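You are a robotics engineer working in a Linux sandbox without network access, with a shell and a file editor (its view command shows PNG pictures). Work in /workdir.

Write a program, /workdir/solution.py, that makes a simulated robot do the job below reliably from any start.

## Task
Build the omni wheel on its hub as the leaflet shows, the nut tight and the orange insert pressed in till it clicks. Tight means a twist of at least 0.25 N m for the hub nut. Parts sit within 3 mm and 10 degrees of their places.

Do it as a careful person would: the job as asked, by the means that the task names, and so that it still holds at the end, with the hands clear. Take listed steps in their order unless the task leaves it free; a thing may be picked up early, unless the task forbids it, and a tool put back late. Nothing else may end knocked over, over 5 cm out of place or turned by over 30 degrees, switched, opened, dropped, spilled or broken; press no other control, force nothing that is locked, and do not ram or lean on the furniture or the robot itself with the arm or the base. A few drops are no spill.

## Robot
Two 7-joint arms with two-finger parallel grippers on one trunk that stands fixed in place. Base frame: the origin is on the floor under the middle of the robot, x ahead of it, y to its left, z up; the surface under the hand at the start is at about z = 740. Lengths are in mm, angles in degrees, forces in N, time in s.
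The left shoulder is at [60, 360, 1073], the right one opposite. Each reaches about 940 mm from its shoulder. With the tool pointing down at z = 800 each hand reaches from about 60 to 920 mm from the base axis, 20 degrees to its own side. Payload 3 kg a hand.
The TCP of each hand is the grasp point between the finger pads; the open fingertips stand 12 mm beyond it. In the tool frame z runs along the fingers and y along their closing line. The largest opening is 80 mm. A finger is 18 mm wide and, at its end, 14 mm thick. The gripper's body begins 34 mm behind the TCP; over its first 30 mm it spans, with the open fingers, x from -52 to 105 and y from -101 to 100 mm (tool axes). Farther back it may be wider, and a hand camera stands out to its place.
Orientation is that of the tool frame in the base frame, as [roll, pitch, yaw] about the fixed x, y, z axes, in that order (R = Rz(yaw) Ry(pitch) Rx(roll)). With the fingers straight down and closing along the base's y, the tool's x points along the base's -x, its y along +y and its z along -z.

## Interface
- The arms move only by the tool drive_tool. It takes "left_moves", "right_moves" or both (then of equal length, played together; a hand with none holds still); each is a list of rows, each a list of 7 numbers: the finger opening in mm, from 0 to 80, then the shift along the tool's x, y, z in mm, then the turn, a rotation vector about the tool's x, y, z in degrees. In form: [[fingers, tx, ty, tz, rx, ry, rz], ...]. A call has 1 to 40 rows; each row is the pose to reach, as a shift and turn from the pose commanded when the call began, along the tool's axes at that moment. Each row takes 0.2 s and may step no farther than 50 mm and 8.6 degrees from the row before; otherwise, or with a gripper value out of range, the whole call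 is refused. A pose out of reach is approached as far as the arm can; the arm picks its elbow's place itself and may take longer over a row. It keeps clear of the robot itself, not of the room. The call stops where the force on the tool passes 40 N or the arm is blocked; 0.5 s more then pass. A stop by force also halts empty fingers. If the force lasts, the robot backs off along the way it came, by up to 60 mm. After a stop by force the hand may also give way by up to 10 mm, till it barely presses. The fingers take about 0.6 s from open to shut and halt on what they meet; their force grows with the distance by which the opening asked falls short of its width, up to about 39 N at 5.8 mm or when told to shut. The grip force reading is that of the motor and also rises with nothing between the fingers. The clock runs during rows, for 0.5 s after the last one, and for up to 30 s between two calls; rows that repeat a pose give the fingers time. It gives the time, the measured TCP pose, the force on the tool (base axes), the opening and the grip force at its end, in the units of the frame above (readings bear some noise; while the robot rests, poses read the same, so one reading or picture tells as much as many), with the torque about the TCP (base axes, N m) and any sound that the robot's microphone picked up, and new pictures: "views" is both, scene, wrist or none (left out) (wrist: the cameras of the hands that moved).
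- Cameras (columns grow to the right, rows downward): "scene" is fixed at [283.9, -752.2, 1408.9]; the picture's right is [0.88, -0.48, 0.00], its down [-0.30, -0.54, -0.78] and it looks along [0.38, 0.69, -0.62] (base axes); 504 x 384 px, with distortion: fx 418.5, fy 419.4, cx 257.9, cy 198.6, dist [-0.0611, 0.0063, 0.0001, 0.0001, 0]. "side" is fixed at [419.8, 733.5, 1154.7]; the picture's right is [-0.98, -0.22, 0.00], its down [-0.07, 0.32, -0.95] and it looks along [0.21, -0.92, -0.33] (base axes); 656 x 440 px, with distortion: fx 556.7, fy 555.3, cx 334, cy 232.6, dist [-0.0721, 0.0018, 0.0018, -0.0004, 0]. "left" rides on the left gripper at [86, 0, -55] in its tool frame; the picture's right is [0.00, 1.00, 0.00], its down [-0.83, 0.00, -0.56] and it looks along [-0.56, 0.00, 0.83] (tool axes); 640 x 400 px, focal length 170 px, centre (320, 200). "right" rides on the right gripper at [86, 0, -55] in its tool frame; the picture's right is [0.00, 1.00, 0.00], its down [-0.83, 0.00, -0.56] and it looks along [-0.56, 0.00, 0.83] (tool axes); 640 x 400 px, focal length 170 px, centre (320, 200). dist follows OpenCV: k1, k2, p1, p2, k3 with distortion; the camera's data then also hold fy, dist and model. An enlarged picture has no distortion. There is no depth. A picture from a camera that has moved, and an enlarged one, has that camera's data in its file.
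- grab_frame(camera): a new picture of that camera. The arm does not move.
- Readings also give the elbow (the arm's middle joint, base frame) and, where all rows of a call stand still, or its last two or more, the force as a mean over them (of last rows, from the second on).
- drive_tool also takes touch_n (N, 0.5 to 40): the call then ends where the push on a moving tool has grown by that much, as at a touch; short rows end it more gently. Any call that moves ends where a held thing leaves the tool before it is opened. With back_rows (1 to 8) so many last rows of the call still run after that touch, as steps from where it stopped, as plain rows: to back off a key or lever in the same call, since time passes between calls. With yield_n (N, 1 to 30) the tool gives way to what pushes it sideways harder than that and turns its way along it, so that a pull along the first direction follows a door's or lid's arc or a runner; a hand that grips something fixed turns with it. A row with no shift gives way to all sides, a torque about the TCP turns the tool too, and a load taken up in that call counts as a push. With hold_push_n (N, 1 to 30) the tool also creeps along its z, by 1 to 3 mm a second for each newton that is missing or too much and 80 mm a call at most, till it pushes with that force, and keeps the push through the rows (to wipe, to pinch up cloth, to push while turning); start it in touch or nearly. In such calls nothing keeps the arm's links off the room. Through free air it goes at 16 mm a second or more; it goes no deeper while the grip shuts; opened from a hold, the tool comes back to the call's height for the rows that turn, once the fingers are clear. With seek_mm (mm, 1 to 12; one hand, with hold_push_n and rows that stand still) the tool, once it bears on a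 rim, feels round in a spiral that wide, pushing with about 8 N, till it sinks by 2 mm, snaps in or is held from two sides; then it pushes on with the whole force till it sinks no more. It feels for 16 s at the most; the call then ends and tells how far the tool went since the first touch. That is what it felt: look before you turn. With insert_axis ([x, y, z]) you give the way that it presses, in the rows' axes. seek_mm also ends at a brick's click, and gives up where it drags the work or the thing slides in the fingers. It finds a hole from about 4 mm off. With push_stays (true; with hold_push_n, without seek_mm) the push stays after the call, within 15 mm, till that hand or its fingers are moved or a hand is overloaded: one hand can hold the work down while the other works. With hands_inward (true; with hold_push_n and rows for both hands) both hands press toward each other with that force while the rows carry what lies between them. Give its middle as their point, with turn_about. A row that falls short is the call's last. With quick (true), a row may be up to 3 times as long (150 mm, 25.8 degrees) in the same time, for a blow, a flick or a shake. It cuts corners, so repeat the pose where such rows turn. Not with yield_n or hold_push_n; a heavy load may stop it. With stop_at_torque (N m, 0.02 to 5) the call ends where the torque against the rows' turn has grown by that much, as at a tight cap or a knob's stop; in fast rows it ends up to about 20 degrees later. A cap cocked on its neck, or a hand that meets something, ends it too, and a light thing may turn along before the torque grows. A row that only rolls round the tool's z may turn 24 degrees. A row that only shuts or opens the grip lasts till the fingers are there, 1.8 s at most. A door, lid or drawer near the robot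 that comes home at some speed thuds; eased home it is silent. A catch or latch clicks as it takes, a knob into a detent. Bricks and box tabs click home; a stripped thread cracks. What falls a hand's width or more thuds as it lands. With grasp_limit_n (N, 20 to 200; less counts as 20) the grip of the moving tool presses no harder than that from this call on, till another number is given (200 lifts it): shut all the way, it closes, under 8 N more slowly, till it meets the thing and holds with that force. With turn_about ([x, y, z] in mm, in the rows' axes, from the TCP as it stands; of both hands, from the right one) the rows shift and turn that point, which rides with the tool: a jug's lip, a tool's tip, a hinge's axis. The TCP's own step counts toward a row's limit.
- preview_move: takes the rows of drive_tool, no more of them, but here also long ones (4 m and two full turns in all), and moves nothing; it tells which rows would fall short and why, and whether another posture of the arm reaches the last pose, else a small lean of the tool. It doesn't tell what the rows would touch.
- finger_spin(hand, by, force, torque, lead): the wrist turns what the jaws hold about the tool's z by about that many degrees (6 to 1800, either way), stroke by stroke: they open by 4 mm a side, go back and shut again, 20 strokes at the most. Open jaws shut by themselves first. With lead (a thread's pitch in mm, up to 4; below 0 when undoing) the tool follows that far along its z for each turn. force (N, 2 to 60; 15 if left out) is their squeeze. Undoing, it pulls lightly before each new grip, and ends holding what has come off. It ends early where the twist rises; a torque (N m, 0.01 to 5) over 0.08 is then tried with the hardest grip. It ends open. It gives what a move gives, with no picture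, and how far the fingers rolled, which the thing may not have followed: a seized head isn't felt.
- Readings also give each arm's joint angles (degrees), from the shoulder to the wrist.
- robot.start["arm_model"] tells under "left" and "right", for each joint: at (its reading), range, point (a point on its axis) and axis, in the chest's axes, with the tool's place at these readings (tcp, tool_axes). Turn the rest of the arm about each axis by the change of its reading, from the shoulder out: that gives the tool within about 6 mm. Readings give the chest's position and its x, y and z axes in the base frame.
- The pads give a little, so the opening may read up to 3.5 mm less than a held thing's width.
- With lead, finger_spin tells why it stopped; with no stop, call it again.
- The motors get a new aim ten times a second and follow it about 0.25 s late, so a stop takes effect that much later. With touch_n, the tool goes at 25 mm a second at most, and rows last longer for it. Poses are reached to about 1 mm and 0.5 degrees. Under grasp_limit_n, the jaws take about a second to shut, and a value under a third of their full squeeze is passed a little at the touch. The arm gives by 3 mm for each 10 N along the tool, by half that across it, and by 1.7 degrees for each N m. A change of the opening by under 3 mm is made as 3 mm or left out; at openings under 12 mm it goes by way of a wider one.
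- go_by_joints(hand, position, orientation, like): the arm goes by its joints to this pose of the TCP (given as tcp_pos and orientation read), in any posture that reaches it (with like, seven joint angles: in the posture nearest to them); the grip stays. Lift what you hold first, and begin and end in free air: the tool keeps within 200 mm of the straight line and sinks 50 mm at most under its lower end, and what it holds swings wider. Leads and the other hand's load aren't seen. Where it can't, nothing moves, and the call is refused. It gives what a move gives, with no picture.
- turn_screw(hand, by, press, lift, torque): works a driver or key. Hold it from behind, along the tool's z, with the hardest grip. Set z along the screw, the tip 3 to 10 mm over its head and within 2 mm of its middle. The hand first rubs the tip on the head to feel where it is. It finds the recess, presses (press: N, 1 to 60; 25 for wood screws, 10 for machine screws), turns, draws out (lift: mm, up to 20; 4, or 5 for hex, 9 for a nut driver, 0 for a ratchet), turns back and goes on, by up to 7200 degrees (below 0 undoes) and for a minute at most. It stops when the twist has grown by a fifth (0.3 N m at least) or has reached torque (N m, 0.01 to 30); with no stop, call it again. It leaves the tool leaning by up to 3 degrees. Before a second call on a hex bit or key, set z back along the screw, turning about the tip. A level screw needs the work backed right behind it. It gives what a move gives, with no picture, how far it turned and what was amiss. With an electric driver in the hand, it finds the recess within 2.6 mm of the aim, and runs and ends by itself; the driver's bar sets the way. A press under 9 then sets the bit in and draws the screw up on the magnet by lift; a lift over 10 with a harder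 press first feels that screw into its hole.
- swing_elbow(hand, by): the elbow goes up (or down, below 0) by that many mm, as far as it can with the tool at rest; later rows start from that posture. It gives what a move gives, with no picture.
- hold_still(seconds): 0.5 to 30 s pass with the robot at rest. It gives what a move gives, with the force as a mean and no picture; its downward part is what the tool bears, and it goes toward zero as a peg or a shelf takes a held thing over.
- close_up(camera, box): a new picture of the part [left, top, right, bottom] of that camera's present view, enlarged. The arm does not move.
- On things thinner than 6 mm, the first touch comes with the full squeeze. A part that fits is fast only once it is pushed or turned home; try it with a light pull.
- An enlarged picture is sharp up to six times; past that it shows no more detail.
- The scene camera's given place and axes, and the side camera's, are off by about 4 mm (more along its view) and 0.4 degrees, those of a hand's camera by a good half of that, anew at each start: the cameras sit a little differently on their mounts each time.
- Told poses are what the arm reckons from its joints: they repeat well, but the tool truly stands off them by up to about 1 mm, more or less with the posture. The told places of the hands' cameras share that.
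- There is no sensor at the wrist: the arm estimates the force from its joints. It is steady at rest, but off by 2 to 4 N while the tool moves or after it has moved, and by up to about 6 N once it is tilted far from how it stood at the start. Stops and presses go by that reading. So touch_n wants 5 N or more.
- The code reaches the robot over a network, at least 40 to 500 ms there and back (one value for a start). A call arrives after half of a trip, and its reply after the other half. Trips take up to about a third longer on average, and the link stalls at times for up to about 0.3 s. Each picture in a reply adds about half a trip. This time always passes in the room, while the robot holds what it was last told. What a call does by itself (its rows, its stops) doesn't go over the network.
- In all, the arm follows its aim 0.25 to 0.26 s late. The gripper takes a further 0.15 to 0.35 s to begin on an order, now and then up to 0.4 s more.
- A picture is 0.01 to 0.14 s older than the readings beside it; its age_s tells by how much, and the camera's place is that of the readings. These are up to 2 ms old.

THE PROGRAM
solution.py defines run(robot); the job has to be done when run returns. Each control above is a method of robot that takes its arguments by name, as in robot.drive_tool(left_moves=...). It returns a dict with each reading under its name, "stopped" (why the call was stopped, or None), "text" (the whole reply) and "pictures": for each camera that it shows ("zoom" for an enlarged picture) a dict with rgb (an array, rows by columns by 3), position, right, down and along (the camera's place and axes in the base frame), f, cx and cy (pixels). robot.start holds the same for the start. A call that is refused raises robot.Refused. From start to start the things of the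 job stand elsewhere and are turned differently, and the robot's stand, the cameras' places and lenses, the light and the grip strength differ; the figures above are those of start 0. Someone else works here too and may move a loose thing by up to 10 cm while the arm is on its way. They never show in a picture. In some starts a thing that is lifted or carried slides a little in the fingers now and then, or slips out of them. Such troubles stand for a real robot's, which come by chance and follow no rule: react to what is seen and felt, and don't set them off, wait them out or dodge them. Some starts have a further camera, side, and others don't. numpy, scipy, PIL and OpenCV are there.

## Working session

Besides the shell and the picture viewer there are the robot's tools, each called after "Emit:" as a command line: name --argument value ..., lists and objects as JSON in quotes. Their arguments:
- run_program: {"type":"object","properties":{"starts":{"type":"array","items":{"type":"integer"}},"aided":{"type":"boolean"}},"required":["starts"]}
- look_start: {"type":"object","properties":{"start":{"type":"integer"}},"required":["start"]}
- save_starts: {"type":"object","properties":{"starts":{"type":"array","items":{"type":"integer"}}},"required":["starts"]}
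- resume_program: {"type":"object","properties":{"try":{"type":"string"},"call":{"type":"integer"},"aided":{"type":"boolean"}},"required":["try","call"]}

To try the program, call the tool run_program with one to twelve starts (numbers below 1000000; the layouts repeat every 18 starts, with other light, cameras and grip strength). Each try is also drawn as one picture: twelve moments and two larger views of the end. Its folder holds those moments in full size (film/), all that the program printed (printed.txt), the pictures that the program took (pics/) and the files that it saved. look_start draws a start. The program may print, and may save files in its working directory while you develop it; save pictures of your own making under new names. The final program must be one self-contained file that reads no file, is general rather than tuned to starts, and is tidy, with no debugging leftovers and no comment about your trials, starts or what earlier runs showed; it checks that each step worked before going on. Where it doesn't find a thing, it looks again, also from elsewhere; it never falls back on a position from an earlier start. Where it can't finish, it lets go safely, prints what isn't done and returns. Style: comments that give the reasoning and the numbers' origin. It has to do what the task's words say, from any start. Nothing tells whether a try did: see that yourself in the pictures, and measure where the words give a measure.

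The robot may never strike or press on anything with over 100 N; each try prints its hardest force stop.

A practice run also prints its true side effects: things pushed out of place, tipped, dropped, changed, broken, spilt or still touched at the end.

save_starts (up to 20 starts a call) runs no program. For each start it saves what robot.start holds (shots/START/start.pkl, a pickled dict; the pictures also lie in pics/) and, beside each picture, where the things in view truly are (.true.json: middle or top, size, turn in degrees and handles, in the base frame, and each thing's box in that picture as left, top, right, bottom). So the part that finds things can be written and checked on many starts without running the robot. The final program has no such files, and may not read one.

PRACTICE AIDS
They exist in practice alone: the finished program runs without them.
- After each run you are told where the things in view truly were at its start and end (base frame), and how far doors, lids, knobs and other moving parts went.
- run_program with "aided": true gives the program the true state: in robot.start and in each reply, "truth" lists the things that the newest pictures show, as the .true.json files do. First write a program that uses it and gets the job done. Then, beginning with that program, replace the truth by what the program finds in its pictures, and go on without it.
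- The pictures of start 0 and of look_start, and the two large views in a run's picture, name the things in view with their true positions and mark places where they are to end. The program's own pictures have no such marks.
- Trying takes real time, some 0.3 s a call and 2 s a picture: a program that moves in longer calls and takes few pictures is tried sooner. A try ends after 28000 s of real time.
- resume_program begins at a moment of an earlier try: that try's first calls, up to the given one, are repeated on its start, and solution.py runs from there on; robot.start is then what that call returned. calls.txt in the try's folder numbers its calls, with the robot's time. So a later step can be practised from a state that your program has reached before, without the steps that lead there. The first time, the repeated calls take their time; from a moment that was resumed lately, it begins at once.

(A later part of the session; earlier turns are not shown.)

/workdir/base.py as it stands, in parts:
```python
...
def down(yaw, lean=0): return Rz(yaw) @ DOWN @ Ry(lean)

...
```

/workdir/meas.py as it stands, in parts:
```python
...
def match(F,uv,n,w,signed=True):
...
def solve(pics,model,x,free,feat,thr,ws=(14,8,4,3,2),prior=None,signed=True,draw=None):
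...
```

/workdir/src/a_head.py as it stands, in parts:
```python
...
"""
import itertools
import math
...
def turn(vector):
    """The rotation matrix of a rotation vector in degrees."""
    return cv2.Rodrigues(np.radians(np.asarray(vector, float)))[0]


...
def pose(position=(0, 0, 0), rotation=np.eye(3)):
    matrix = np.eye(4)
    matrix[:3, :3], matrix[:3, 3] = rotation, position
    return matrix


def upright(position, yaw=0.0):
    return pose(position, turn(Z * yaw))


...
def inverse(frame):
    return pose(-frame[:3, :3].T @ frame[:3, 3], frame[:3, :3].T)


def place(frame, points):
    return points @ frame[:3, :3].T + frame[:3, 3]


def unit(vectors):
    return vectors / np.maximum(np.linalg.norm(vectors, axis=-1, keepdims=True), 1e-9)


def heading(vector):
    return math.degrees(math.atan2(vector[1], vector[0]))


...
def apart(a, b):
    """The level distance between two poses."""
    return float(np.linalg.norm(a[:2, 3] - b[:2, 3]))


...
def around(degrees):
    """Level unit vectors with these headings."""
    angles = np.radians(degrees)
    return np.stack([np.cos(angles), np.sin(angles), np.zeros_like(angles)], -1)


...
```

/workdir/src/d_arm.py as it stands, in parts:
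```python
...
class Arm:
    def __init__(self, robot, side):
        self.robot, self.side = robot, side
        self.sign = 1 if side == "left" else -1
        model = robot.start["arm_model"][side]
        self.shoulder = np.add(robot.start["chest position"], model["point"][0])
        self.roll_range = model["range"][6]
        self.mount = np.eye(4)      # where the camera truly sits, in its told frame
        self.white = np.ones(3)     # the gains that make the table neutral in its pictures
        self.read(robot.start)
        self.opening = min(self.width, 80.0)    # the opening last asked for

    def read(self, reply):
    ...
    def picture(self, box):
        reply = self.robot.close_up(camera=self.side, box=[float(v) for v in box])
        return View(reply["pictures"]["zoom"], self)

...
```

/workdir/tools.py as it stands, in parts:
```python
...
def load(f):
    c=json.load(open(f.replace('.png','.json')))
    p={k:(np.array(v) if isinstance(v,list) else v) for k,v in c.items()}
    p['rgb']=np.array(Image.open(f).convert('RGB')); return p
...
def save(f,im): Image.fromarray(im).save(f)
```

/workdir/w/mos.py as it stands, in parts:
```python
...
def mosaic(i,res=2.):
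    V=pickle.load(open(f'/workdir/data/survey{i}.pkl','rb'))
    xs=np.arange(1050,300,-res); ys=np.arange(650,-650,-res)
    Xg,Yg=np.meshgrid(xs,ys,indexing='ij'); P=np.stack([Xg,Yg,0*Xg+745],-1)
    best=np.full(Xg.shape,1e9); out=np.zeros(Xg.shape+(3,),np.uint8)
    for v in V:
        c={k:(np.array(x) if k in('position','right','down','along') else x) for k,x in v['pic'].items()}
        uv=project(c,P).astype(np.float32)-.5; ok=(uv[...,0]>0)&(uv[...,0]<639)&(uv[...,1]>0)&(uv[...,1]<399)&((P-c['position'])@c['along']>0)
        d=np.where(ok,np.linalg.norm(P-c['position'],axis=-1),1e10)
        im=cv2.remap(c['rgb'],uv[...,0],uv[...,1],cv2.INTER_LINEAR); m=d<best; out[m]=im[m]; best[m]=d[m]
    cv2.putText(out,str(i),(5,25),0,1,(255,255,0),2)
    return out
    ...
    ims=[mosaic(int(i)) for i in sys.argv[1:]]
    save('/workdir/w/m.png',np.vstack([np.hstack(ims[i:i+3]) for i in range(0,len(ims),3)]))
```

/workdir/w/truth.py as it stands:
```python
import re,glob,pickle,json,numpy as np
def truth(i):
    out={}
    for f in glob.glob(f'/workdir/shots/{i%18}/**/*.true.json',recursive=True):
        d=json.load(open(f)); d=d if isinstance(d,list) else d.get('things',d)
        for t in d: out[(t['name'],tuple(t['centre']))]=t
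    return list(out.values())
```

```bash
cd /workdir/src && cat > b_shapes.py <<'E'


# -------------------------------------------------------------------- shapes
# The parts' sizes were measured in enlarged pictures, to about 0.1 mm.

SIXTHS = np.arange(6) * 60.0
STAR_RADIUS = 60.35
SEAT_RADIUS = 51.7      # of the notches that take a roller's pins
SEAT_DEPTH = 2.1        # a seated roller's axis under its plate's top
HUB_HEIGHT = 33.3       # the bottom plate's top over the table
HEX_TOP, THREAD_TOP = 39.6, 49.0    # over the bottom plate's top


def circle(radius):
    return radius * around(np.arange(0, 360, 7.5))[:, :2]


def hexagon(across_flats):
    """With a flat that faces along x."""
    return across_flats / math.sqrt(3) * around(SIXTHS + 30)[:, :2]


def star(gap_heading):
    """A plate's outline: six gaps, 31.3 mm wide where a roller lies, narrower inside."""
    half = [(math.sqrt(STAR_RADIUS ** 2 - 15.67 ** 2), 15.67), (41.0, 15.67), (27.0, 8.46)]
    gap = [(x, -y) for x, y in half] + half[::-1]
    sector = np.vstack([gap, STAR_RADIUS * around(np.linspace(21, 39, 4))[:, :2]])
    return np.vstack([sector @ turn(Z * (gap_heading + a))[:2, :2].T for a in SIXTHS])


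def along_outline(polygon, spacing):
    """Evenly spaced points on a closed polygon, and its directions there."""
    sides = np.roll(polygon, -1, 0) - polygon
    lengths = np.linalg.norm(sides, axis=1)
    ends = np.cumsum(lengths)
    at = np.arange(spacing / 2, ends[-1], spacing)
    side = np.searchsorted(ends, at)
    directions = sides[side] / lengths[side, None]
    return polygon[side] + directions * (at - ends[side] + lengths[side])[:, None], directions


def at_height(points, z):
    return np.column_stack([points, np.broadcast_to(z, len(points))])


def fill(image, polygon, value):
    """Fill a polygon given as (row, column), to a sixteenth of a cell."""
    cv2.fillPoly(image, [np.round(polygon[:, ::-1] * 16).astype(np.int32)], float(value), shift=4)


class Prisms:
    """A part made of upright prisms (outline, bottom, top), listed upward, and a hole.

    tint: the weights of red, green and blue that set it off from its surroundings.
    rims: outlines whose top edge is followed all round.  Of the others only the
    silhouette is used, where the tint tells inside from outside.
    """
    CELL, HALF = 0.5, 64.0

    def __init__(self, name, colour, tint, prisms, hole, period, rims=(), spacing=2.0):
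        self.name, self.colour, self.tint, self.period = name, colour, np.array(tint, float), period
        self.bottom, self.top = prisms[0][1], prisms[-1][2]
        self.radius = max(np.linalg.norm(outline, axis=1).max() for outline, _, _ in prisms)
        self.low, self.high = np.full((2, 257, 257), np.nan, np.float32)
        for (outline, _, top), (upper, bottom, _) in zip(prisms, prisms[::-1]):
            fill(self.high, (outline + self.HALF) / self.CELL, top)
            fill(self.low, (upper + self.HALF) / self.CELL, bottom)
        fill(self.high, (hole + self.HALF) / self.CELL, np.nan)
        walls = list(prisms) + [(hole[::-1], self.bottom, self.top)]
        rings = []
        for index, (outline, bottom, top) in enumerate(walls):
            points, directions = along_outline(outline, spacing)
            rings.append(np.column_stack([points, directions,
                                          np.tile([bottom, top, index in rims], (len(points), 1))]))
        self.rings = np.vstack(rings)
        self.rims_only = colour == "white"
        solid = ~np.isnan(self.high)
        xy = np.argwhere(solid) * self.CELL - self.HALF
        self.cloud = np.vstack([at_height(xy, self.high[solid]), at_height(xy, self.low[solid])]
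                               + [at_height(along_outline(outline, 0.7)[0], z)
                                  for outline, bottom, top in prisms for z in np.arange(bottom, top, 1.0)])

    def blocks(self, points, eye, behind):
        """Whether the sight lines to these points meet the part (also behind them, if asked)."""
        first = np.full(len(points), self.bottom) if behind else points[:, 2] + 0.5
        z = first[:, None] + (self.top - first[:, None]) * np.linspace(0.02, 0.98, 20)
        rays = (eye - points)[:, :2] / np.maximum(eye[2] - points[:, 2:], 1.0)
        xy = points[:, None, :2] + (z - points[:, 2:])[..., None] * rays[:, None]
        i, j = np.clip(np.round((xy + self.HALF) / self.CELL).astype(int), 0, 256).transpose(2, 0, 1)
        return ((z > self.low[i, j]) & (z < self.high[i, j])).any(1)

    def edges(self, eye):
        """Edge points seen from the eye, their tangents and their outward normals."""
        xy, (bottom, top, rim) = self.rings[:, :2], self.rings[:, 4:].T
        tangents = at_height(self.rings[:, 2:4], 0.0)
        normals = np.cross(tangents, Z)
        rim = rim > 0
        facing = ((eye[:2] - xy) * normals[:, :2]).sum(1) > 0
        points = at_height(xy, np.where(facing & ~rim, bottom, top))
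        seen = rim & ~self.blocks(points + Z * 0.2, eye, False)
        if not self.rims_only:
            seen |= ~rim & ~self.blocks(points + normals, eye, True)
        return points[seen], tangents[seen], normals[seen]


class Barrel:
    """A roller along x: a parabolic barrel with a pin at each end."""
    name, colour, tint, period = "roller", "red", np.array([1.0, -1.0, 0.0]), 180
    HALF_LENGTH, MIDDLE, END, PIN_TIP, PIN = 15.0, 10.0, 8.15, 20.0, 1.6
    bottom, top, radius, rims_only = -MIDDLE, MIDDLE, PIN_TIP, False

    def __init__(self):
        x, angle = (grid.ravel() for grid in np.meshgrid(np.linspace(-20, 20, 81), np.arange(0, 360, 3.0)))
        radius = np.where(abs(x) > self.HALF_LENGTH, self.PIN, self.girth(x))
        self.cloud = np.column_stack([x, radius[:, None] * around(angle)[:, :2]])

    def girth(self, x):
        return self.MIDDLE - (self.MIDDLE - self.END) * (x / self.HALF_LENGTH) ** 2

    def edges(self, eye):
        """The silhouette: where sight lines graze the barrel, and parts of the two end circles."""
        bend = 2 * (self.MIDDLE - self.END) / self.HALF_LENGTH ** 2
        x = np.linspace(-0.92, 0.92, 19) * self.HALF_LENGTH
        cosine = (self.girth(x) - bend * x * (eye[0] - x)) / math.hypot(eye[1], eye[2])
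        x, spread = x[abs(cosine) < 1], np.degrees(np.arccos(cosine[abs(cosine) < 1]))
        x = np.tile(x, 2)
        radial = around(heading(eye[1:]) + np.concatenate([spread, -spread]))[:, :2]
        points = [np.column_stack([x, self.girth(x)[:, None] * radial])]
        normals = [np.column_stack([bend * x, radial])]
        tangents = [np.cross(normals[0], points[0] - eye)]
        ring = np.roll(around(np.arange(0, 360, 10.0)), 1, 1)
        for end in (-1, 1):
            rim = self.END * ring + X * end * self.HALF_LENGTH
            side = ring + X * end * bend * self.HALF_LENGTH
            seen = (((eye - rim) * side).sum(1) > 0) != (end * eye[0] > self.HALF_LENGTH)
            points.append(rim[seen])
            normals.append(side[seen] + X * end)
            tangents.append(np.cross(X, ring[seen]))
        return np.vstack(points), unit(np.vstack(tangents)), unit(np.vstack(normals))


# All frames have x through a flat of the hub's hexagon when the part is in its place.
# The bottom plate's frame, the wheel's frame, lies in its top; the others' in their undersides.
BLUE, ORANGE, GREY = (-1, 0, 1), (1, 0, -1), np.full(3, 1 / 3)
BOTTOM_PLATE = Prisms("bottom plate", "blue", BLUE, [(star(0), -13, 0)], circle(0.1), 60)
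WHITE_PLATE = Prisms("white plate", "white", GREY, [(star(0), 0, 9), (star(30), 9, 22), (circle(21), 22, 31)],
                     hexagon(28.8), 60, rims=(1, 2, 3))
TOP_PLATE = Prisms("top plate", "blue", BLUE, [(star(30), 0, 9), (circle(26), 9, 18)], hexagon(28.8), 60)
NUT = Prisms("nut", "dark", -GREY, [(circle(23.7), 0, 11)], circle(13.3), None)
INSERT = Prisms("insert", "orange", ORANGE, [(circle(9), 0, 7), (circle(12.4), 7, 19)], hexagon(13), 60,
                rims=(2,), spacing=1.2)
ROLLER = Barrel()
# How high each part's frame stands over the wheel's frame when it is in its place.
LEVEL = {WHITE_PLATE: 0.0, TOP_PLATE: 22.0, NUT: 40.0, INSERT: THREAD_TOP - 7}


def hand_boxes(opening):
    """The hand as boxes (low corner, high corner) in the tool frame: pads, the fingers'
    roots, palm, the box behind it and the camera."""
    half = opening / 2
    finger = np.array([[(-9, half, -6.5), (9, half + 14, 12)], [(-10, half, -34), (10, half + 26, -6.5)]])
    body = [[(-22, -101, -110), (22, 101, -34)], [(-52, -17, -110), (-18, 17, -40)],
            [(60, -20, -80), (105, 20, -40)]]
    return np.vstack([finger, np.sort(finger * [1, -1, 1], 1), body])
E
cat > c_vision.py <<'E'


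# -------------------------------------------------------------------- vision

# Colours as (log red/green, log green/blue) where the table is neutral, and how far
# from that a pixel may lie.  The wooden trays read (0.2, 0.35), yellow cables (0.2, 1.2).
CHROMA = {"red": (0.9, 0.05, 0.4), "orange": (0.62, 0.68, 0.3), "blue": (-0.35, -0.48, 0.33)}
CELL = 2.0      # of the plan views in which parts are sought


def white_gains(views):
    """Most of a survey's pixels show the grey table: find the gains that make it neutral."""
    pixels = np.vstack([view.rgb[::8, ::8].reshape(-1, 3) for view in views]) + 1.0
    cast = np.log(pixels / pixels[:, 1:2])
    usual = np.median(cast, 0)
    for _ in range(3):
        usual = np.median(cast[abs(cast - usual).max(1) < 0.08], 0)
    return np.exp(-usual)


def chroma(colours):
    logs = np.log(colours + 0.05)
    return logs[..., 0] - logs[..., 1], logs[..., 1] - logs[..., 2]


def likeness(colours, colour):
    """From 0 to 1: how much each pixel looks like that colour."""
    if colour == "dark":    # the nut reads 0.1 to 0.3 of the table, shadows over 0.45
        return np.clip((0.5 - colours.max(-1)) / 0.2, 0, 1)
    a, b, spread = CHROMA[colour]
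    red, yellow = chroma(colours)
    return np.clip(2.5 - 2 * np.hypot(red - a, yellow - b) / spread, 0, 1)


class View:
    """One picture of a hand camera, with the state of that hand."""

    def __init__(self, picture, arm):
        self.rgb, self.arm = picture["rgb"], arm
        self.focal, self.centre = picture["f"], np.array([picture["cx"], picture["cy"]])
        left, _, right = np.linalg.svd(np.column_stack([picture[k] for k in ("right", "down", "along")]))
        self.told = pose(picture["position"], left @ right)
        self.tool, self.width = arm.pose, arm.width

    @property
    def camera(self):
        return self.told @ self.arm.mount

    def colours(self):
        """White balanced, and scaled so that the picture's brighter half starts near 1."""
        image = self.rgb * self.arm.white.astype(np.float32)
        return image / np.float32(max(np.percentile(image[::4, ::4, 1], 60), 20))

    def project(self, points):
        """Pixel places of points in the camera's frame; (0, 0) is the first pixel's middle."""
        return self.focal * points[..., :2] / np.maximum(points[..., 2:], 1.0) + self.centre - 0.5

    def shows(self, points, margin=3.0):
        """Which points (base frame) lie in the picture and are not behind the hand."""
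        pixels = self.project(place(inverse(self.camera), points))
        shown = ((pixels > margin) & (pixels < np.array(self.rgb.shape[1::-1]) - 1 - margin)).all(-1)
        to_tool = inverse(self.tool)
        eye = place(to_tool, self.camera[:3, 3])
        rays = place(to_tool, points[shown]) - eye + 1e-9
        free = np.ones(len(rays), bool)
        for box in hand_boxes(self.width)[:5]:
            low, high = (box[0] - eye) / rays, (box[1] - eye) / rays
            enter, leave = np.minimum(low, high).max(-1), np.maximum(low, high).min(-1)
            free &= (enter > leave) | (enter > 1) | (leave < 0)
        shown[shown] = free
        return shown

    def plan(self, grid):
        """The picture resampled on a grid of points, and a weight that favours looking straight down."""
        rays = grid - self.camera[:3, 3]
        lengths = np.linalg.norm(rays, axis=-1)
        image = cv2.GaussianBlur(self.colours(), (0, 0), 0.3 * CELL * self.focal / lengths.min())
        pixels = self.project(place(inverse(self.camera), grid)).astype(np.float32)
        return cv2.remap(image, pixels, None, cv2.INTER_LINEAR), self.shows(grid) * (rays[..., 2] / lengths) ** 12


def level_grid(low, high, z):
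    x, y = np.meshgrid(np.arange(low[0], high[0], CELL), np.arange(low[1], high[1], CELL), indexing="ij")
    return np.stack([x, y, np.full_like(x, z)], -1)


def blend(views, grid, measure):
    """The weighted mean over the views of a measure taken in each one's plan."""
    total, weights = 0.0, 1e-9
    for view in views:
        image, weight = view.plan(grid)
        total, weights = total + np.atleast_3d(measure(image)) * weight[..., None], weights + weight
    return (total / weights[..., None]).astype(np.float32)


def edge_directions(image):
    """Edges as vectors of twice their angle, so that it doesn't matter which side is brighter."""
    logs = np.log(image.mean(-1) + 0.05)
    along_x, along_y = np.gradient(logs)
    return np.dstack([along_x ** 2 - along_y ** 2, 2 * along_x * along_y]) / (
        along_x ** 2 + along_y ** 2 + 0.03 ** 2)[..., None]


def template(shape, yaw):
    """What the part should look like in a plan view; it scores 1 on a perfect match."""
    half = int(shape.radius / CELL) + 5
    frame = upright([half * CELL, half * CELL, 0], yaw)
    if shape.rims_only:
        points, _, normals = shape.edges(Z * 1e4)
        normals = normals @ frame[:3, :3].T
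        kernel = np.zeros((2 * half + 1, 2 * half + 1, 2), np.float32)
        np.add.at(kernel, tuple(np.round(place(frame, points)[:, :2] / CELL).astype(int).T),
                  around(2 * np.degrees(np.arctan2(normals[:, 1], normals[:, 0])))[:, :2] / len(points))
        return kernel
    inside = np.zeros((2 * half + 1, 2 * half + 1), np.uint8)
    cloud = shape.cloud[abs(shape.cloud[:, 0]) <= ROLLER.HALF_LENGTH] if shape is ROLLER else shape.cloud
    inside[tuple(np.round(place(frame, cloud[::3] * [0.95, 0.95, 1])[:, :2] / CELL).astype(int).T)] = 1
    rim = cv2.dilate(inside, disc(4)) - cv2.dilate(inside, disc(1))
    return (inside / inside.sum() - rim / rim.sum()).astype(np.float32)


def disc(radius):
    return cv2.getStructuringElement(cv2.MORPH_ELLIPSE, (2 * radius + 1,) * 2)


def search(views, shape, low, high, z, count):
    """Rough poses, best first, of such a part whose frame stands at height z within a rectangle."""
    margin = shape.radius + 6 * CELL
    seen_at = z + (22.0 if shape.rims_only else (shape.bottom + shape.top) / 2)    # the white star's top
    grid = level_grid(np.subtract(low, margin), np.add(high, margin), seen_at)
    evidence = blend(views, grid, edge_directions if shape.rims_only
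                     else lambda image: likeness(image, shape.colour))
    yaws = [0.0] if shape in (NUT, INSERT) else np.linspace(0, shape.period, 15, endpoint=False)
    kernels = [template(shape, yaw) for yaw in yaws]
    scores = np.array([cv2.matchTemplate(evidence, kernel, cv2.TM_CCORR) for kernel in kernels])
    best, half, found = scores.max(0), len(kernels[0]) // 2, []
    while len(found) < count and best.max() > 0.2:
        i, j = np.unravel_index(best.argmax(), best.shape)
        found.append(upright([*grid[i + half, j + half, :2], z], yaws[scores[:, i, j].argmax()]))
        cv2.circle(best, (int(j), int(i)), int(0.8 * shape.radius / CELL), 0, -1)
    return found


def match_edges(view, image, shape, frame, reach):
    """Seek the part's edges up to reach mm across where its pose puts them.

    Gives the offsets found (pixels), how they change with a small shift and turn of the
    part and of the camera, the pixels to a mm, and how many edge points were in view.
    """
    to_camera = inverse(view.camera) @ frame
    points, tangents, normals = shape.edges(inverse(to_camera)[:3, 3])
    scale = view.focal / max(to_camera[2, 3], 30.0)
    width = max(reach * scale, 2.0)
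    shown = view.shows(place(frame, points), width + 2)
    points, tangents, normals = points[shown], tangents[shown], normals[shown]
    seen = place(to_camera, points)
    pixels = view.project(seen)
    along = unit(view.project(place(to_camera, points + 0.01 * tangents)) - pixels)
    across = along[:, ::-1] * [1, -1]
    outward = view.project(place(to_camera, points + 0.01 * normals)) - pixels
    across *= np.where((across * outward).sum(1) < 0, -1, 1)[:, None]

    step = max(0.5, width / 16)
    offsets = step * np.arange(-int(width / step) - 4, int(width / step) + 5)
    spots = (pixels[:, None, None] + offsets[:, None, None] * across[:, None, None]
             + np.array([-1.0, 0.0, 1.0])[:, None] * along[:, None, None])
    profiles = map_coordinates(image, [spots[..., 1], spots[..., 0]], order=1, mode="nearest").mean(2)
    falls = -gaussian_filter1d(profiles, 1.6, axis=1, order=1)
    if shape.rims_only:     # white on grey may be lit either way
        falls = abs(falls)
    # Of two like edges, take the nearer.
    peak = (falls * (1 - 0.4 * (offsets / width) ** 2))[:, 4:-4].argmax(1) + 4
    rows = np.arange(len(peak))
    peak += falls[rows[:, None], peak[:, None] + [-1, 0, 1]].argmax(1) - 1
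    before, top, after = (falls[rows, peak + k] for k in (-1, 0, 1))
    found = (top >= before) & (top >= after) & (top > 0.008)    # a step of about 3 % of the table's level
    offset = offsets[peak] + step * np.clip(0.5 * (before - after) / np.minimum(before - 2 * top + after, -1e-9), -1, 1)

    slope = np.column_stack([across, -(across * seen[:, :2]).sum(1) / seen[:, 2]]) * view.focal / seen[:, 2:]
    local = slope @ to_camera[:3, :3]
    by_part = np.hstack([local, np.radians(np.cross(points, local))])
    by_camera = -np.hstack([slope, np.radians(np.cross(seen, slope))])
    return offset[found], np.hstack([by_part, by_camera])[found], np.full(found.sum(), scale), len(points)


def small_move(vector):
    return pose(vector[:3], turn(vector[3:]))


def fit(views, shape, frame, leeway, reach=5.0, mount_leeway=(1e-4,) * 6):
    """Move a pose till the part's edges lie on those in the pictures.

    leeway: how far it is expected to be off, along and about its own axes.  With a
    mount_leeway, the place of the (one) camera on its hand is corrected as well.
    Gives the pose and the share of the visible edge points that lie on an edge.
    """
    images = [view.colours() @ shape.tint.astype(np.float32) for view in views]
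    stiffness = np.diag(1 / np.concatenate([leeway, mount_leeway]) ** 2)
    moved, share = np.zeros(12), 0.0
    for window in np.geomspace(reach, 0.5, 6):
        matches = [match_edges(view, image, shape, frame, window) for view, image in zip(views, images)]
        offsets, slopes, scales = (np.concatenate([match[k] for match in matches]) for k in range(3))
        if len(offsets) < 12:
            return frame, 0.0
        move, tolerance = np.zeros(12), np.maximum(window * scales / 4, 0.6)
        for softer in (3, 2, 1, 1):     # Cauchy weights, so that stray edges count little
            weights = 1 / (1 + ((offsets - slopes @ move) / (softer * tolerance)) ** 2) / tolerance ** 2
            move = np.linalg.solve((slopes.T * weights) @ slopes + stiffness,
                                   (slopes.T * weights) @ offsets - stiffness @ moved)
        frame, moved = frame @ small_move(move[:6]), moved + move
        if mount_leeway[0] > 0.01:
            views[0].arm.mount = views[0].arm.mount @ small_move(move[6:])
        on_edge = abs(offsets - slopes @ move) < np.maximum(0.4 * scales, 1.2)
        share = on_edge.sum() / sum(match[3] for match in matches)
    return frame, share
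E
cd .. && cat > w/dev.py <<'E'
import sys,pickle,glob,time; sys.path[:0]=['/workdir','/workdir/w']
src=''.join(open(f).read() for f in sorted(glob.glob('/workdir/src/*.py')))
open('/workdir/w/sol.py','w').write(src)
from sol import *
from truth import truth
from PIL import Image
np.set_printoptions(precision=2,suppress=True,linewidth=170)
class FA:
    def __init__(s,side): s.side=side; s.mount=np.eye(4); s.white=np.ones(3)
def mkviews(D,arms=None):
    arms=arms or {s:FA(s) for s in('left','right')}; V=[]
    for d in D:
        a=arms[d['side']]; a.pose=d['tool']; a.width=d['width']; V.append(View(d['pic'],a))
    return V,arms
def survey_views(i):
    V,arms=mkviews(pickle.load(open(f'/workdir/data/survey{i}.pkl','rb')))
    for a in arms.values(): a.white=white_gains([v for v in V if v.arm is a])
    return V,arms
def draw(view,items,im=None):
    im=view.rgb.copy() if im is None else im
    for shape,frame in items:
        tc=inverse(view.camera)@frame; P,_,_=shape.edges(inverse(tc)[:3,3]); ok=view.shows(place(frame,P))
        for u,o in zip(view.project(place(tc,P)),ok): cv2.circle(im,(int(round(u[0]*4)),int(round(u[1]*4))),4,(0,255,0) if o else (255,0,255),-1,cv2.LINE_AA,2)
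    return im
def sheet(ims,cols=3,f='/workdir/w/m.png'):
    ims=list(ims)
    while len(ims)%cols: ims.append(ims[0]*0)
    Image.fromarray(np.vstack([np.hstack(ims[i:i+cols]) for i in range(0,len(ims),cols)])).save(f)
E
cat > w/t_search.py <<'E'
from dev import *
for i in map(int,sys.argv[1:]):
    V,arms=survey_views(i); T=truth(i); t0=time.time()
    for shape,name,z,n in((ROLLER,'roller',750,20),(NUT,'nut',740,4),(INSERT,'insert',740,4),(WHITE_PLATE,'white',740,3),(TOP_PLATE,'top',750,3)):
        good=[];bad=[]
        tt=np.array([t['centre'] for t in T if name in t['name']])
        for k,c in enumerate(search(V,shape,(330,-560),(900,560),z,n)):
            vs=sorted([v for v in V if v.shows(c[None,:3,3],20)[0]],key=lambda v:apart(v.camera,c))[:3]
            f,q=fit(vs,shape,c,(10,10,10,1e-3,10 if shape is ROLLER else 1e-3,10),reach=7)
            d=np.linalg.norm(tt[:,:2]-f[:2,3],axis=1); j=d.argmin()
            if d[j]<6: good.append((k,d[j],f[2,3]+(shape.top+shape.bottom)/2-tt[j,2],q))
            else: bad.append((k,*f[:3,3].round().tolist(),round(float(q),2)))
        g=np.array(good).reshape(-1,4)
        print(i,name,len(g),'rank',g[:,0].max(initial=-1),'dxy',g[:,1].max(initial=0).round(1),'dz',g[:,2].min(initial=99).round(1),g[:,2].max(initial=-99).round(1),'q',g[:,3].min(initial=1).round(2),'BAD',[b for b in bad if b[-1]>.35])
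    print('t',round(time.time()-t0,1))
E
cd w && python t_search.py 0 1 8
```

```text
0 roller 12 rank 11.0 dxy 3.1 dz 0.4 5.4 q 0.67 BAD [(12, 770.0, 321.0, 746.0, 0.62), (13, 767.0, 262.0, 752.0, 0.37), (15, 770.0, 302.0, 745.0, 0.47), (16, 798.0, 321.0, 747.0, 0.4), (17, 775.0, 327.0, 753.0, 0.47), (18, 816.0, 320.0, 763.0, 0.41)]
0 nut 1 rank 0.0 dxy 2.9 dz 3.0 3.0 q 0.87 BAD [(1, 808.0, 360.0, 743.0, 0.36), (3, 811.0, 471.0, 742.0, 0.36)]
0 insert 4 rank 3.0 dxy 2.6 dz 3.6 3.9 q 0.71 BAD []
0 white 1 rank 0.0 dxy 3.7 dz 0.5 0.5 q 0.76 BAD [(1, 688.0, -89.0, 742.0, 0.41), (2, 764.0, -335.0, 729.0, 0.71)]
0 top 1 rank 0.0 dxy 2.1 dz 2.4 2.4 q 0.93 BAD [(1, 688.0, -89.0, 766.0, 0.59)]
t 15.6
1 roller 12 rank 12.0 dxy 4.4 dz -6.3 2.7 q 0.69 BAD [(11, 764.0, 439.0, 745.0, 0.4), (13, 758.0, 377.0, 753.0, 0.41), (14, 763.0, 431.0, 745.0, 0.44), (16, 764.0, 396.0, 744.0, 0.43), (17, 809.0, 433.0, 761.0, 0.43), (18, 767.0, 440.0, 758.0, 0.36)]
1 nut 1 rank 0.0 dxy 3.2 dz -3.3 -3.3 q 0.58 BAD [(1, 803.0, 481.0, 742.0, 0.36)]
1 insert 2 rank 1.0 dxy 2.5 dz 2.3 2.3 q 0.97 BAD []
1 white 1 rank 0.0 dxy 3.1 dz -2.6 -2.6 q 0.91 BAD [(1, 687.0, 11.0, 748.0, 0.57), (2, 765.0, -165.0, 729.0, 0.71)]
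1 top 1 rank 0.0 dxy 2.5 dz 1.9 1.9 q 0.88 BAD [(1, 687.0, 11.0, 759.0, 0.52)]
t 13.9
8 roller 12 rank 11.0 dxy 2.5 dz -2.7 2.9 q 0.81 BAD [(12, 769.0, 324.0, 743.0, 0.63), (15, 813.0, 322.0, 762.0, 0.46), (16, 769.0, 306.0, 742.0, 0.43), (17, 796.0, 323.0, 746.0, 0.37), (18, 813.0, 294.0, 762.0, 0.44)]
8 nut 1 rank 0.0 dxy 2.1 dz -0.1 -0.1 q 0.83 BAD []
8 insert 4 rank 3.0 dxy 1.5 dz 2.6 2.6 q 0.88 BAD []
8 white 1 rank 0.0 dxy 1.3 dz -0.5 -0.5 q 0.82 BAD [(1, 691.0, -89.0, 739.0, 0.42), (2, 774.0, -254.0, 729.0, 0.68)]
8 top 1 rank 0.0 dxy 1.4 dz 2.1 2.1 q 0.76 BAD [(1, 691.0, -90.0, 764.0, 0.61)]
t 15.0
```

```bash
cd /workdir/src && python - <<'E'
s=open('c_vision.py').read()
s=s.replace('''    def colours(self):
        """White balanced, and scaled so that the picture's brighter half starts near 1."""''','''    @functools.cached_property
    def colours(self):
        """White balanced, and scaled so that the table reads about 1."""''')
s=s.replace("self.colours()","self.colours").replace("view.colours()","view.colours")
s=s.replace('''    a, b, spread = CHROMA[colour]
''','''    a, b, spread = CHROMA[colour]
''')
s=s.replace('''CHROMA = {"red": (0.9, 0.05, 0.4), "orange": (0.62, 0.68, 0.3), "blue": (-0.35, -0.48, 0.33)}''','''CHROMA = {"red": (0.9, 0.05, 0.4), "orange": (0.62, 0.68, 0.3), "blue": (-0.35, -0.48, 0.33),
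          "white": (0.0, 0.0, 0.25)}''')
s=s.replace('''        self.tool, self.width = arm.pose, arm.width
''','''        self.tool, self.width = arm.pose, arm.width
        self.has_hand = self.centre[1] - self.focal * 0.28 < len(self.rgb) - self.focal * 0.58 or True
''') if False else s
s=s.replace('''        to_tool = inverse(self.tool)
        eye = place(to_tool, self.camera[:3, 3])
        rays = place(to_tool, points[shown]) - eye + 1e-9
''','''        # The hand comes into the picture from 14 degrees under the camera's axis.
        low_down = shown & (pixels[..., 1] > self.centre[1] + 0.25 * self.focal)
        to_tool = inverse(self.tool)
        eye = place(to_tool, self.camera[:3, 3])
        rays = place(to_tool, points[low_down]) - eye + 1e-9
''').replace("        shown[shown] = free\n","        shown[low_down] = free\n")
s=s.replace('''    while len(found) < count and best.max() > 0.2:
        i, j = np.unravel_index(best.argmax(), best.shape)
        found.append(upright([*grid[i + half, j + half, :2], z], yaws[scores[:, i, j].argmax()]))
''','''    while len(found) < count and best.max() > 0.2:
        i, j = np.unravel_index(best.argmax(), best.shape)
        found.append((best.max(),upright([*grid[i + half, j + half, :2], z], yaws[scores[:, i, j].argmax()])))
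''')
s+='''

def coloured(view, shape, frame):
    """How well the colour just inside the part's outline is the part's, and just outside is not."""
    to_camera = inverse(view.camera) @ frame
    points, _, normals = shape.edges(inverse(to_camera)[:3, 3])
    shown = view.shows(place(frame, points), 8)
    if not shown.any():
        return 0.0
    pixels = view.project(place(to_camera, points[shown]))
    outward = unit(view.project(place(to_camera, (points + 0.01 * normals)[shown])) - pixels)
    outward *= 2.5 * view.focal / to_camera[2, 3]
    inside, outside = (likeness(cv2.remap(view.colours, (pixels + side * outward)[None].astype(np.float32), None,
                                          cv2.INTER_LINEAR), shape.colour).mean() for side in (-1, 1))
    return inside if shape.rims_only else inside - outside
'''
open('c_vision.py','w').write(s)
s=open('a_head.py').read().replace("import itertools","import functools\nimport itertools"); open('a_head.py','w').write(s)
E
cd ../w && cat > t_search.py <<'E'
from dev import *
R={}
for i in map(int,sys.argv[1:]):
    V,arms=survey_views(i); T=truth(i); t0=time.time()
    for shape,name,z,n in((ROLLER,'roller',750,20),(NUT,'nut',740,4),(INSERT,'insert',740,4),(WHITE_PLATE,'white',740,3),(TOP_PLATE,'top',750,3)):
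        tt=np.array([t['centre'] for t in T if name in t['name']]); seen=set()
        for k,(sc,c) in enumerate(search(V,shape,(330,-560),(900,560),z,n)):
            vs=sorted([v for v in V if v.shows(c[None,:3,3],20)[0]],key=lambda v:apart(v.camera,c))[:3]
            f,q=fit(vs,shape,c,(10,10,10,1e-3,10 if shape is ROLLER else 1e-3,10),reach=7)
            d=np.linalg.norm(tt[:,:2]-f[:2,3],axis=1); j=d.argmin(); col=np.mean([coloured(v,shape,f) for v in vs])
            if d[j]<6:
                if j not in seen: R.setdefault(name,[]).append((sc,q,col,f[2,3]-z,i))
                seen.add(j)
            else: R.setdefault(name+' bad',[]).append((sc,q,col,f[2,3]-z,i))
        if len(seen)<len(tt): print('missed',i,name)
print('t',round(time.time()-t0,1))
pickle.dump(R,open(f'R{sys.argv[1]}.pkl','wb'))
E
(OMP_NUM_THREADS=1 python t_search.py 0 1 2 3 4 5 6 7 8 & OMP_NUM_THREADS=1 python t_search.py 9 10 11 12 13 14 15 16 17; wait); python - <<'E'
import pickle,numpy as np
np.set_printoptions(precision=2,suppress=True,linewidth=170)
A=pickle.load(open('R0.pkl','rb'));B=pickle.load(open('R9.pkl','rb'))
for k in sorted(set(A)|set(B)):
    a=np.array(A.get(k,[])+B.get(k,[])); p=a[:,1]*a[:,2]; o=np.argsort(-p if 'bad' in k else p)[:3]
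    print(k,len(a),'min',a.min(0)[:4],'max',a.max(0)[:4],'worst',*a[o])
E
```

```text
t 11.6
t 11.2
insert 18 min [ 0.57  0.39  0.53 -2.76] max [0.8  0.97 0.94 5.84] worst [ 0.68  0.39  0.53  1.87 15.  ] [ 0.7   0.67  0.56  5.84 10.  ] [ 0.8   0.65  0.63 -1.69  7.  ]
insert bad 1 min [ 0.21  0.36  0.27 -9.65] max [ 0.21  0.36  0.27 -9.65] worst [ 0.21  0.36  0.27 -9.65 10.  ]
nut 18 min [ 0.73  0.58  0.61 -4.64] max [0.92 0.99 0.92 5.98] worst [ 0.85  0.58  0.62 -3.77  1.  ] [ 0.78  0.68  0.63  2.21 11.  ] [ 0.79  0.63  0.74  5.73 10.  ]
nut bad 54 min [  0.21   0.22  -0.01 -30.88] max [0.4  0.47 0.21 9.52] worst [ 0.37  0.37  0.21 -7.09 10.  ] [ 0.26  0.43  0.16 -1.76 17.  ] [ 0.3   0.47  0.14 -7.37 10.  ]
roller 216 min [ 0.6   0.46  0.6  -6.29] max [ 0.94  0.99  1.   14.27] worst [ 0.85  0.52  0.6  -0.48 15.  ] [ 0.85  0.46  0.7  -0.64 17.  ] [ 0.68  0.57  0.63 -2.82 12.  ]
roller bad 144 min [  0.34   0.17   0.09 -16.92] max [ 0.73  0.63  0.52 33.42] worst [ 0.68  0.62  0.52 -3.62  0.  ] [ 0.69  0.63  0.51 -6.54  8.  ] [ 0.68  0.61  0.49 -3.11  7.  ]
top 18 min [  0.65   0.56   0.65 -13.25] max [ 0.88  0.93  0.94 -0.37] worst [  0.79   0.6    0.65 -12.57  12.  ] [ 0.84  0.56  0.72 -0.37 14.  ] [ 0.82  0.65  0.67 -6.11 15.  ]
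top bad 32 min [ 0.2   0.09  0.13 -8.6 ] max [ 0.71  0.64  0.66 19.42] worst [ 0.61  0.64  0.6  19.42 14.  ] [ 0.65  0.61  0.61 13.67  8.  ] [ 0.65  0.57  0.66 12.98  6.  ]
white 18 min [ 0.51  0.76  1.   -3.88] max [0.67 0.91 1.   5.11] worst [ 0.57  0.76  1.   -0.04  0.  ] [ 0.57  0.78  1.   -3.32  3.  ] [ 0.54  0.81  1.   -2.94  7.  ]
white bad 36 min [  0.23   0.3    0.01 -15.49] max [ 0.49  0.71  0.24 11.37] worst [0.29 0.49 0.2  7.2  3.  ] [ 0.3   0.65  0.15 11.2   6.  ] [ 0.3   0.64  0.15 11.37  5.  ]
```

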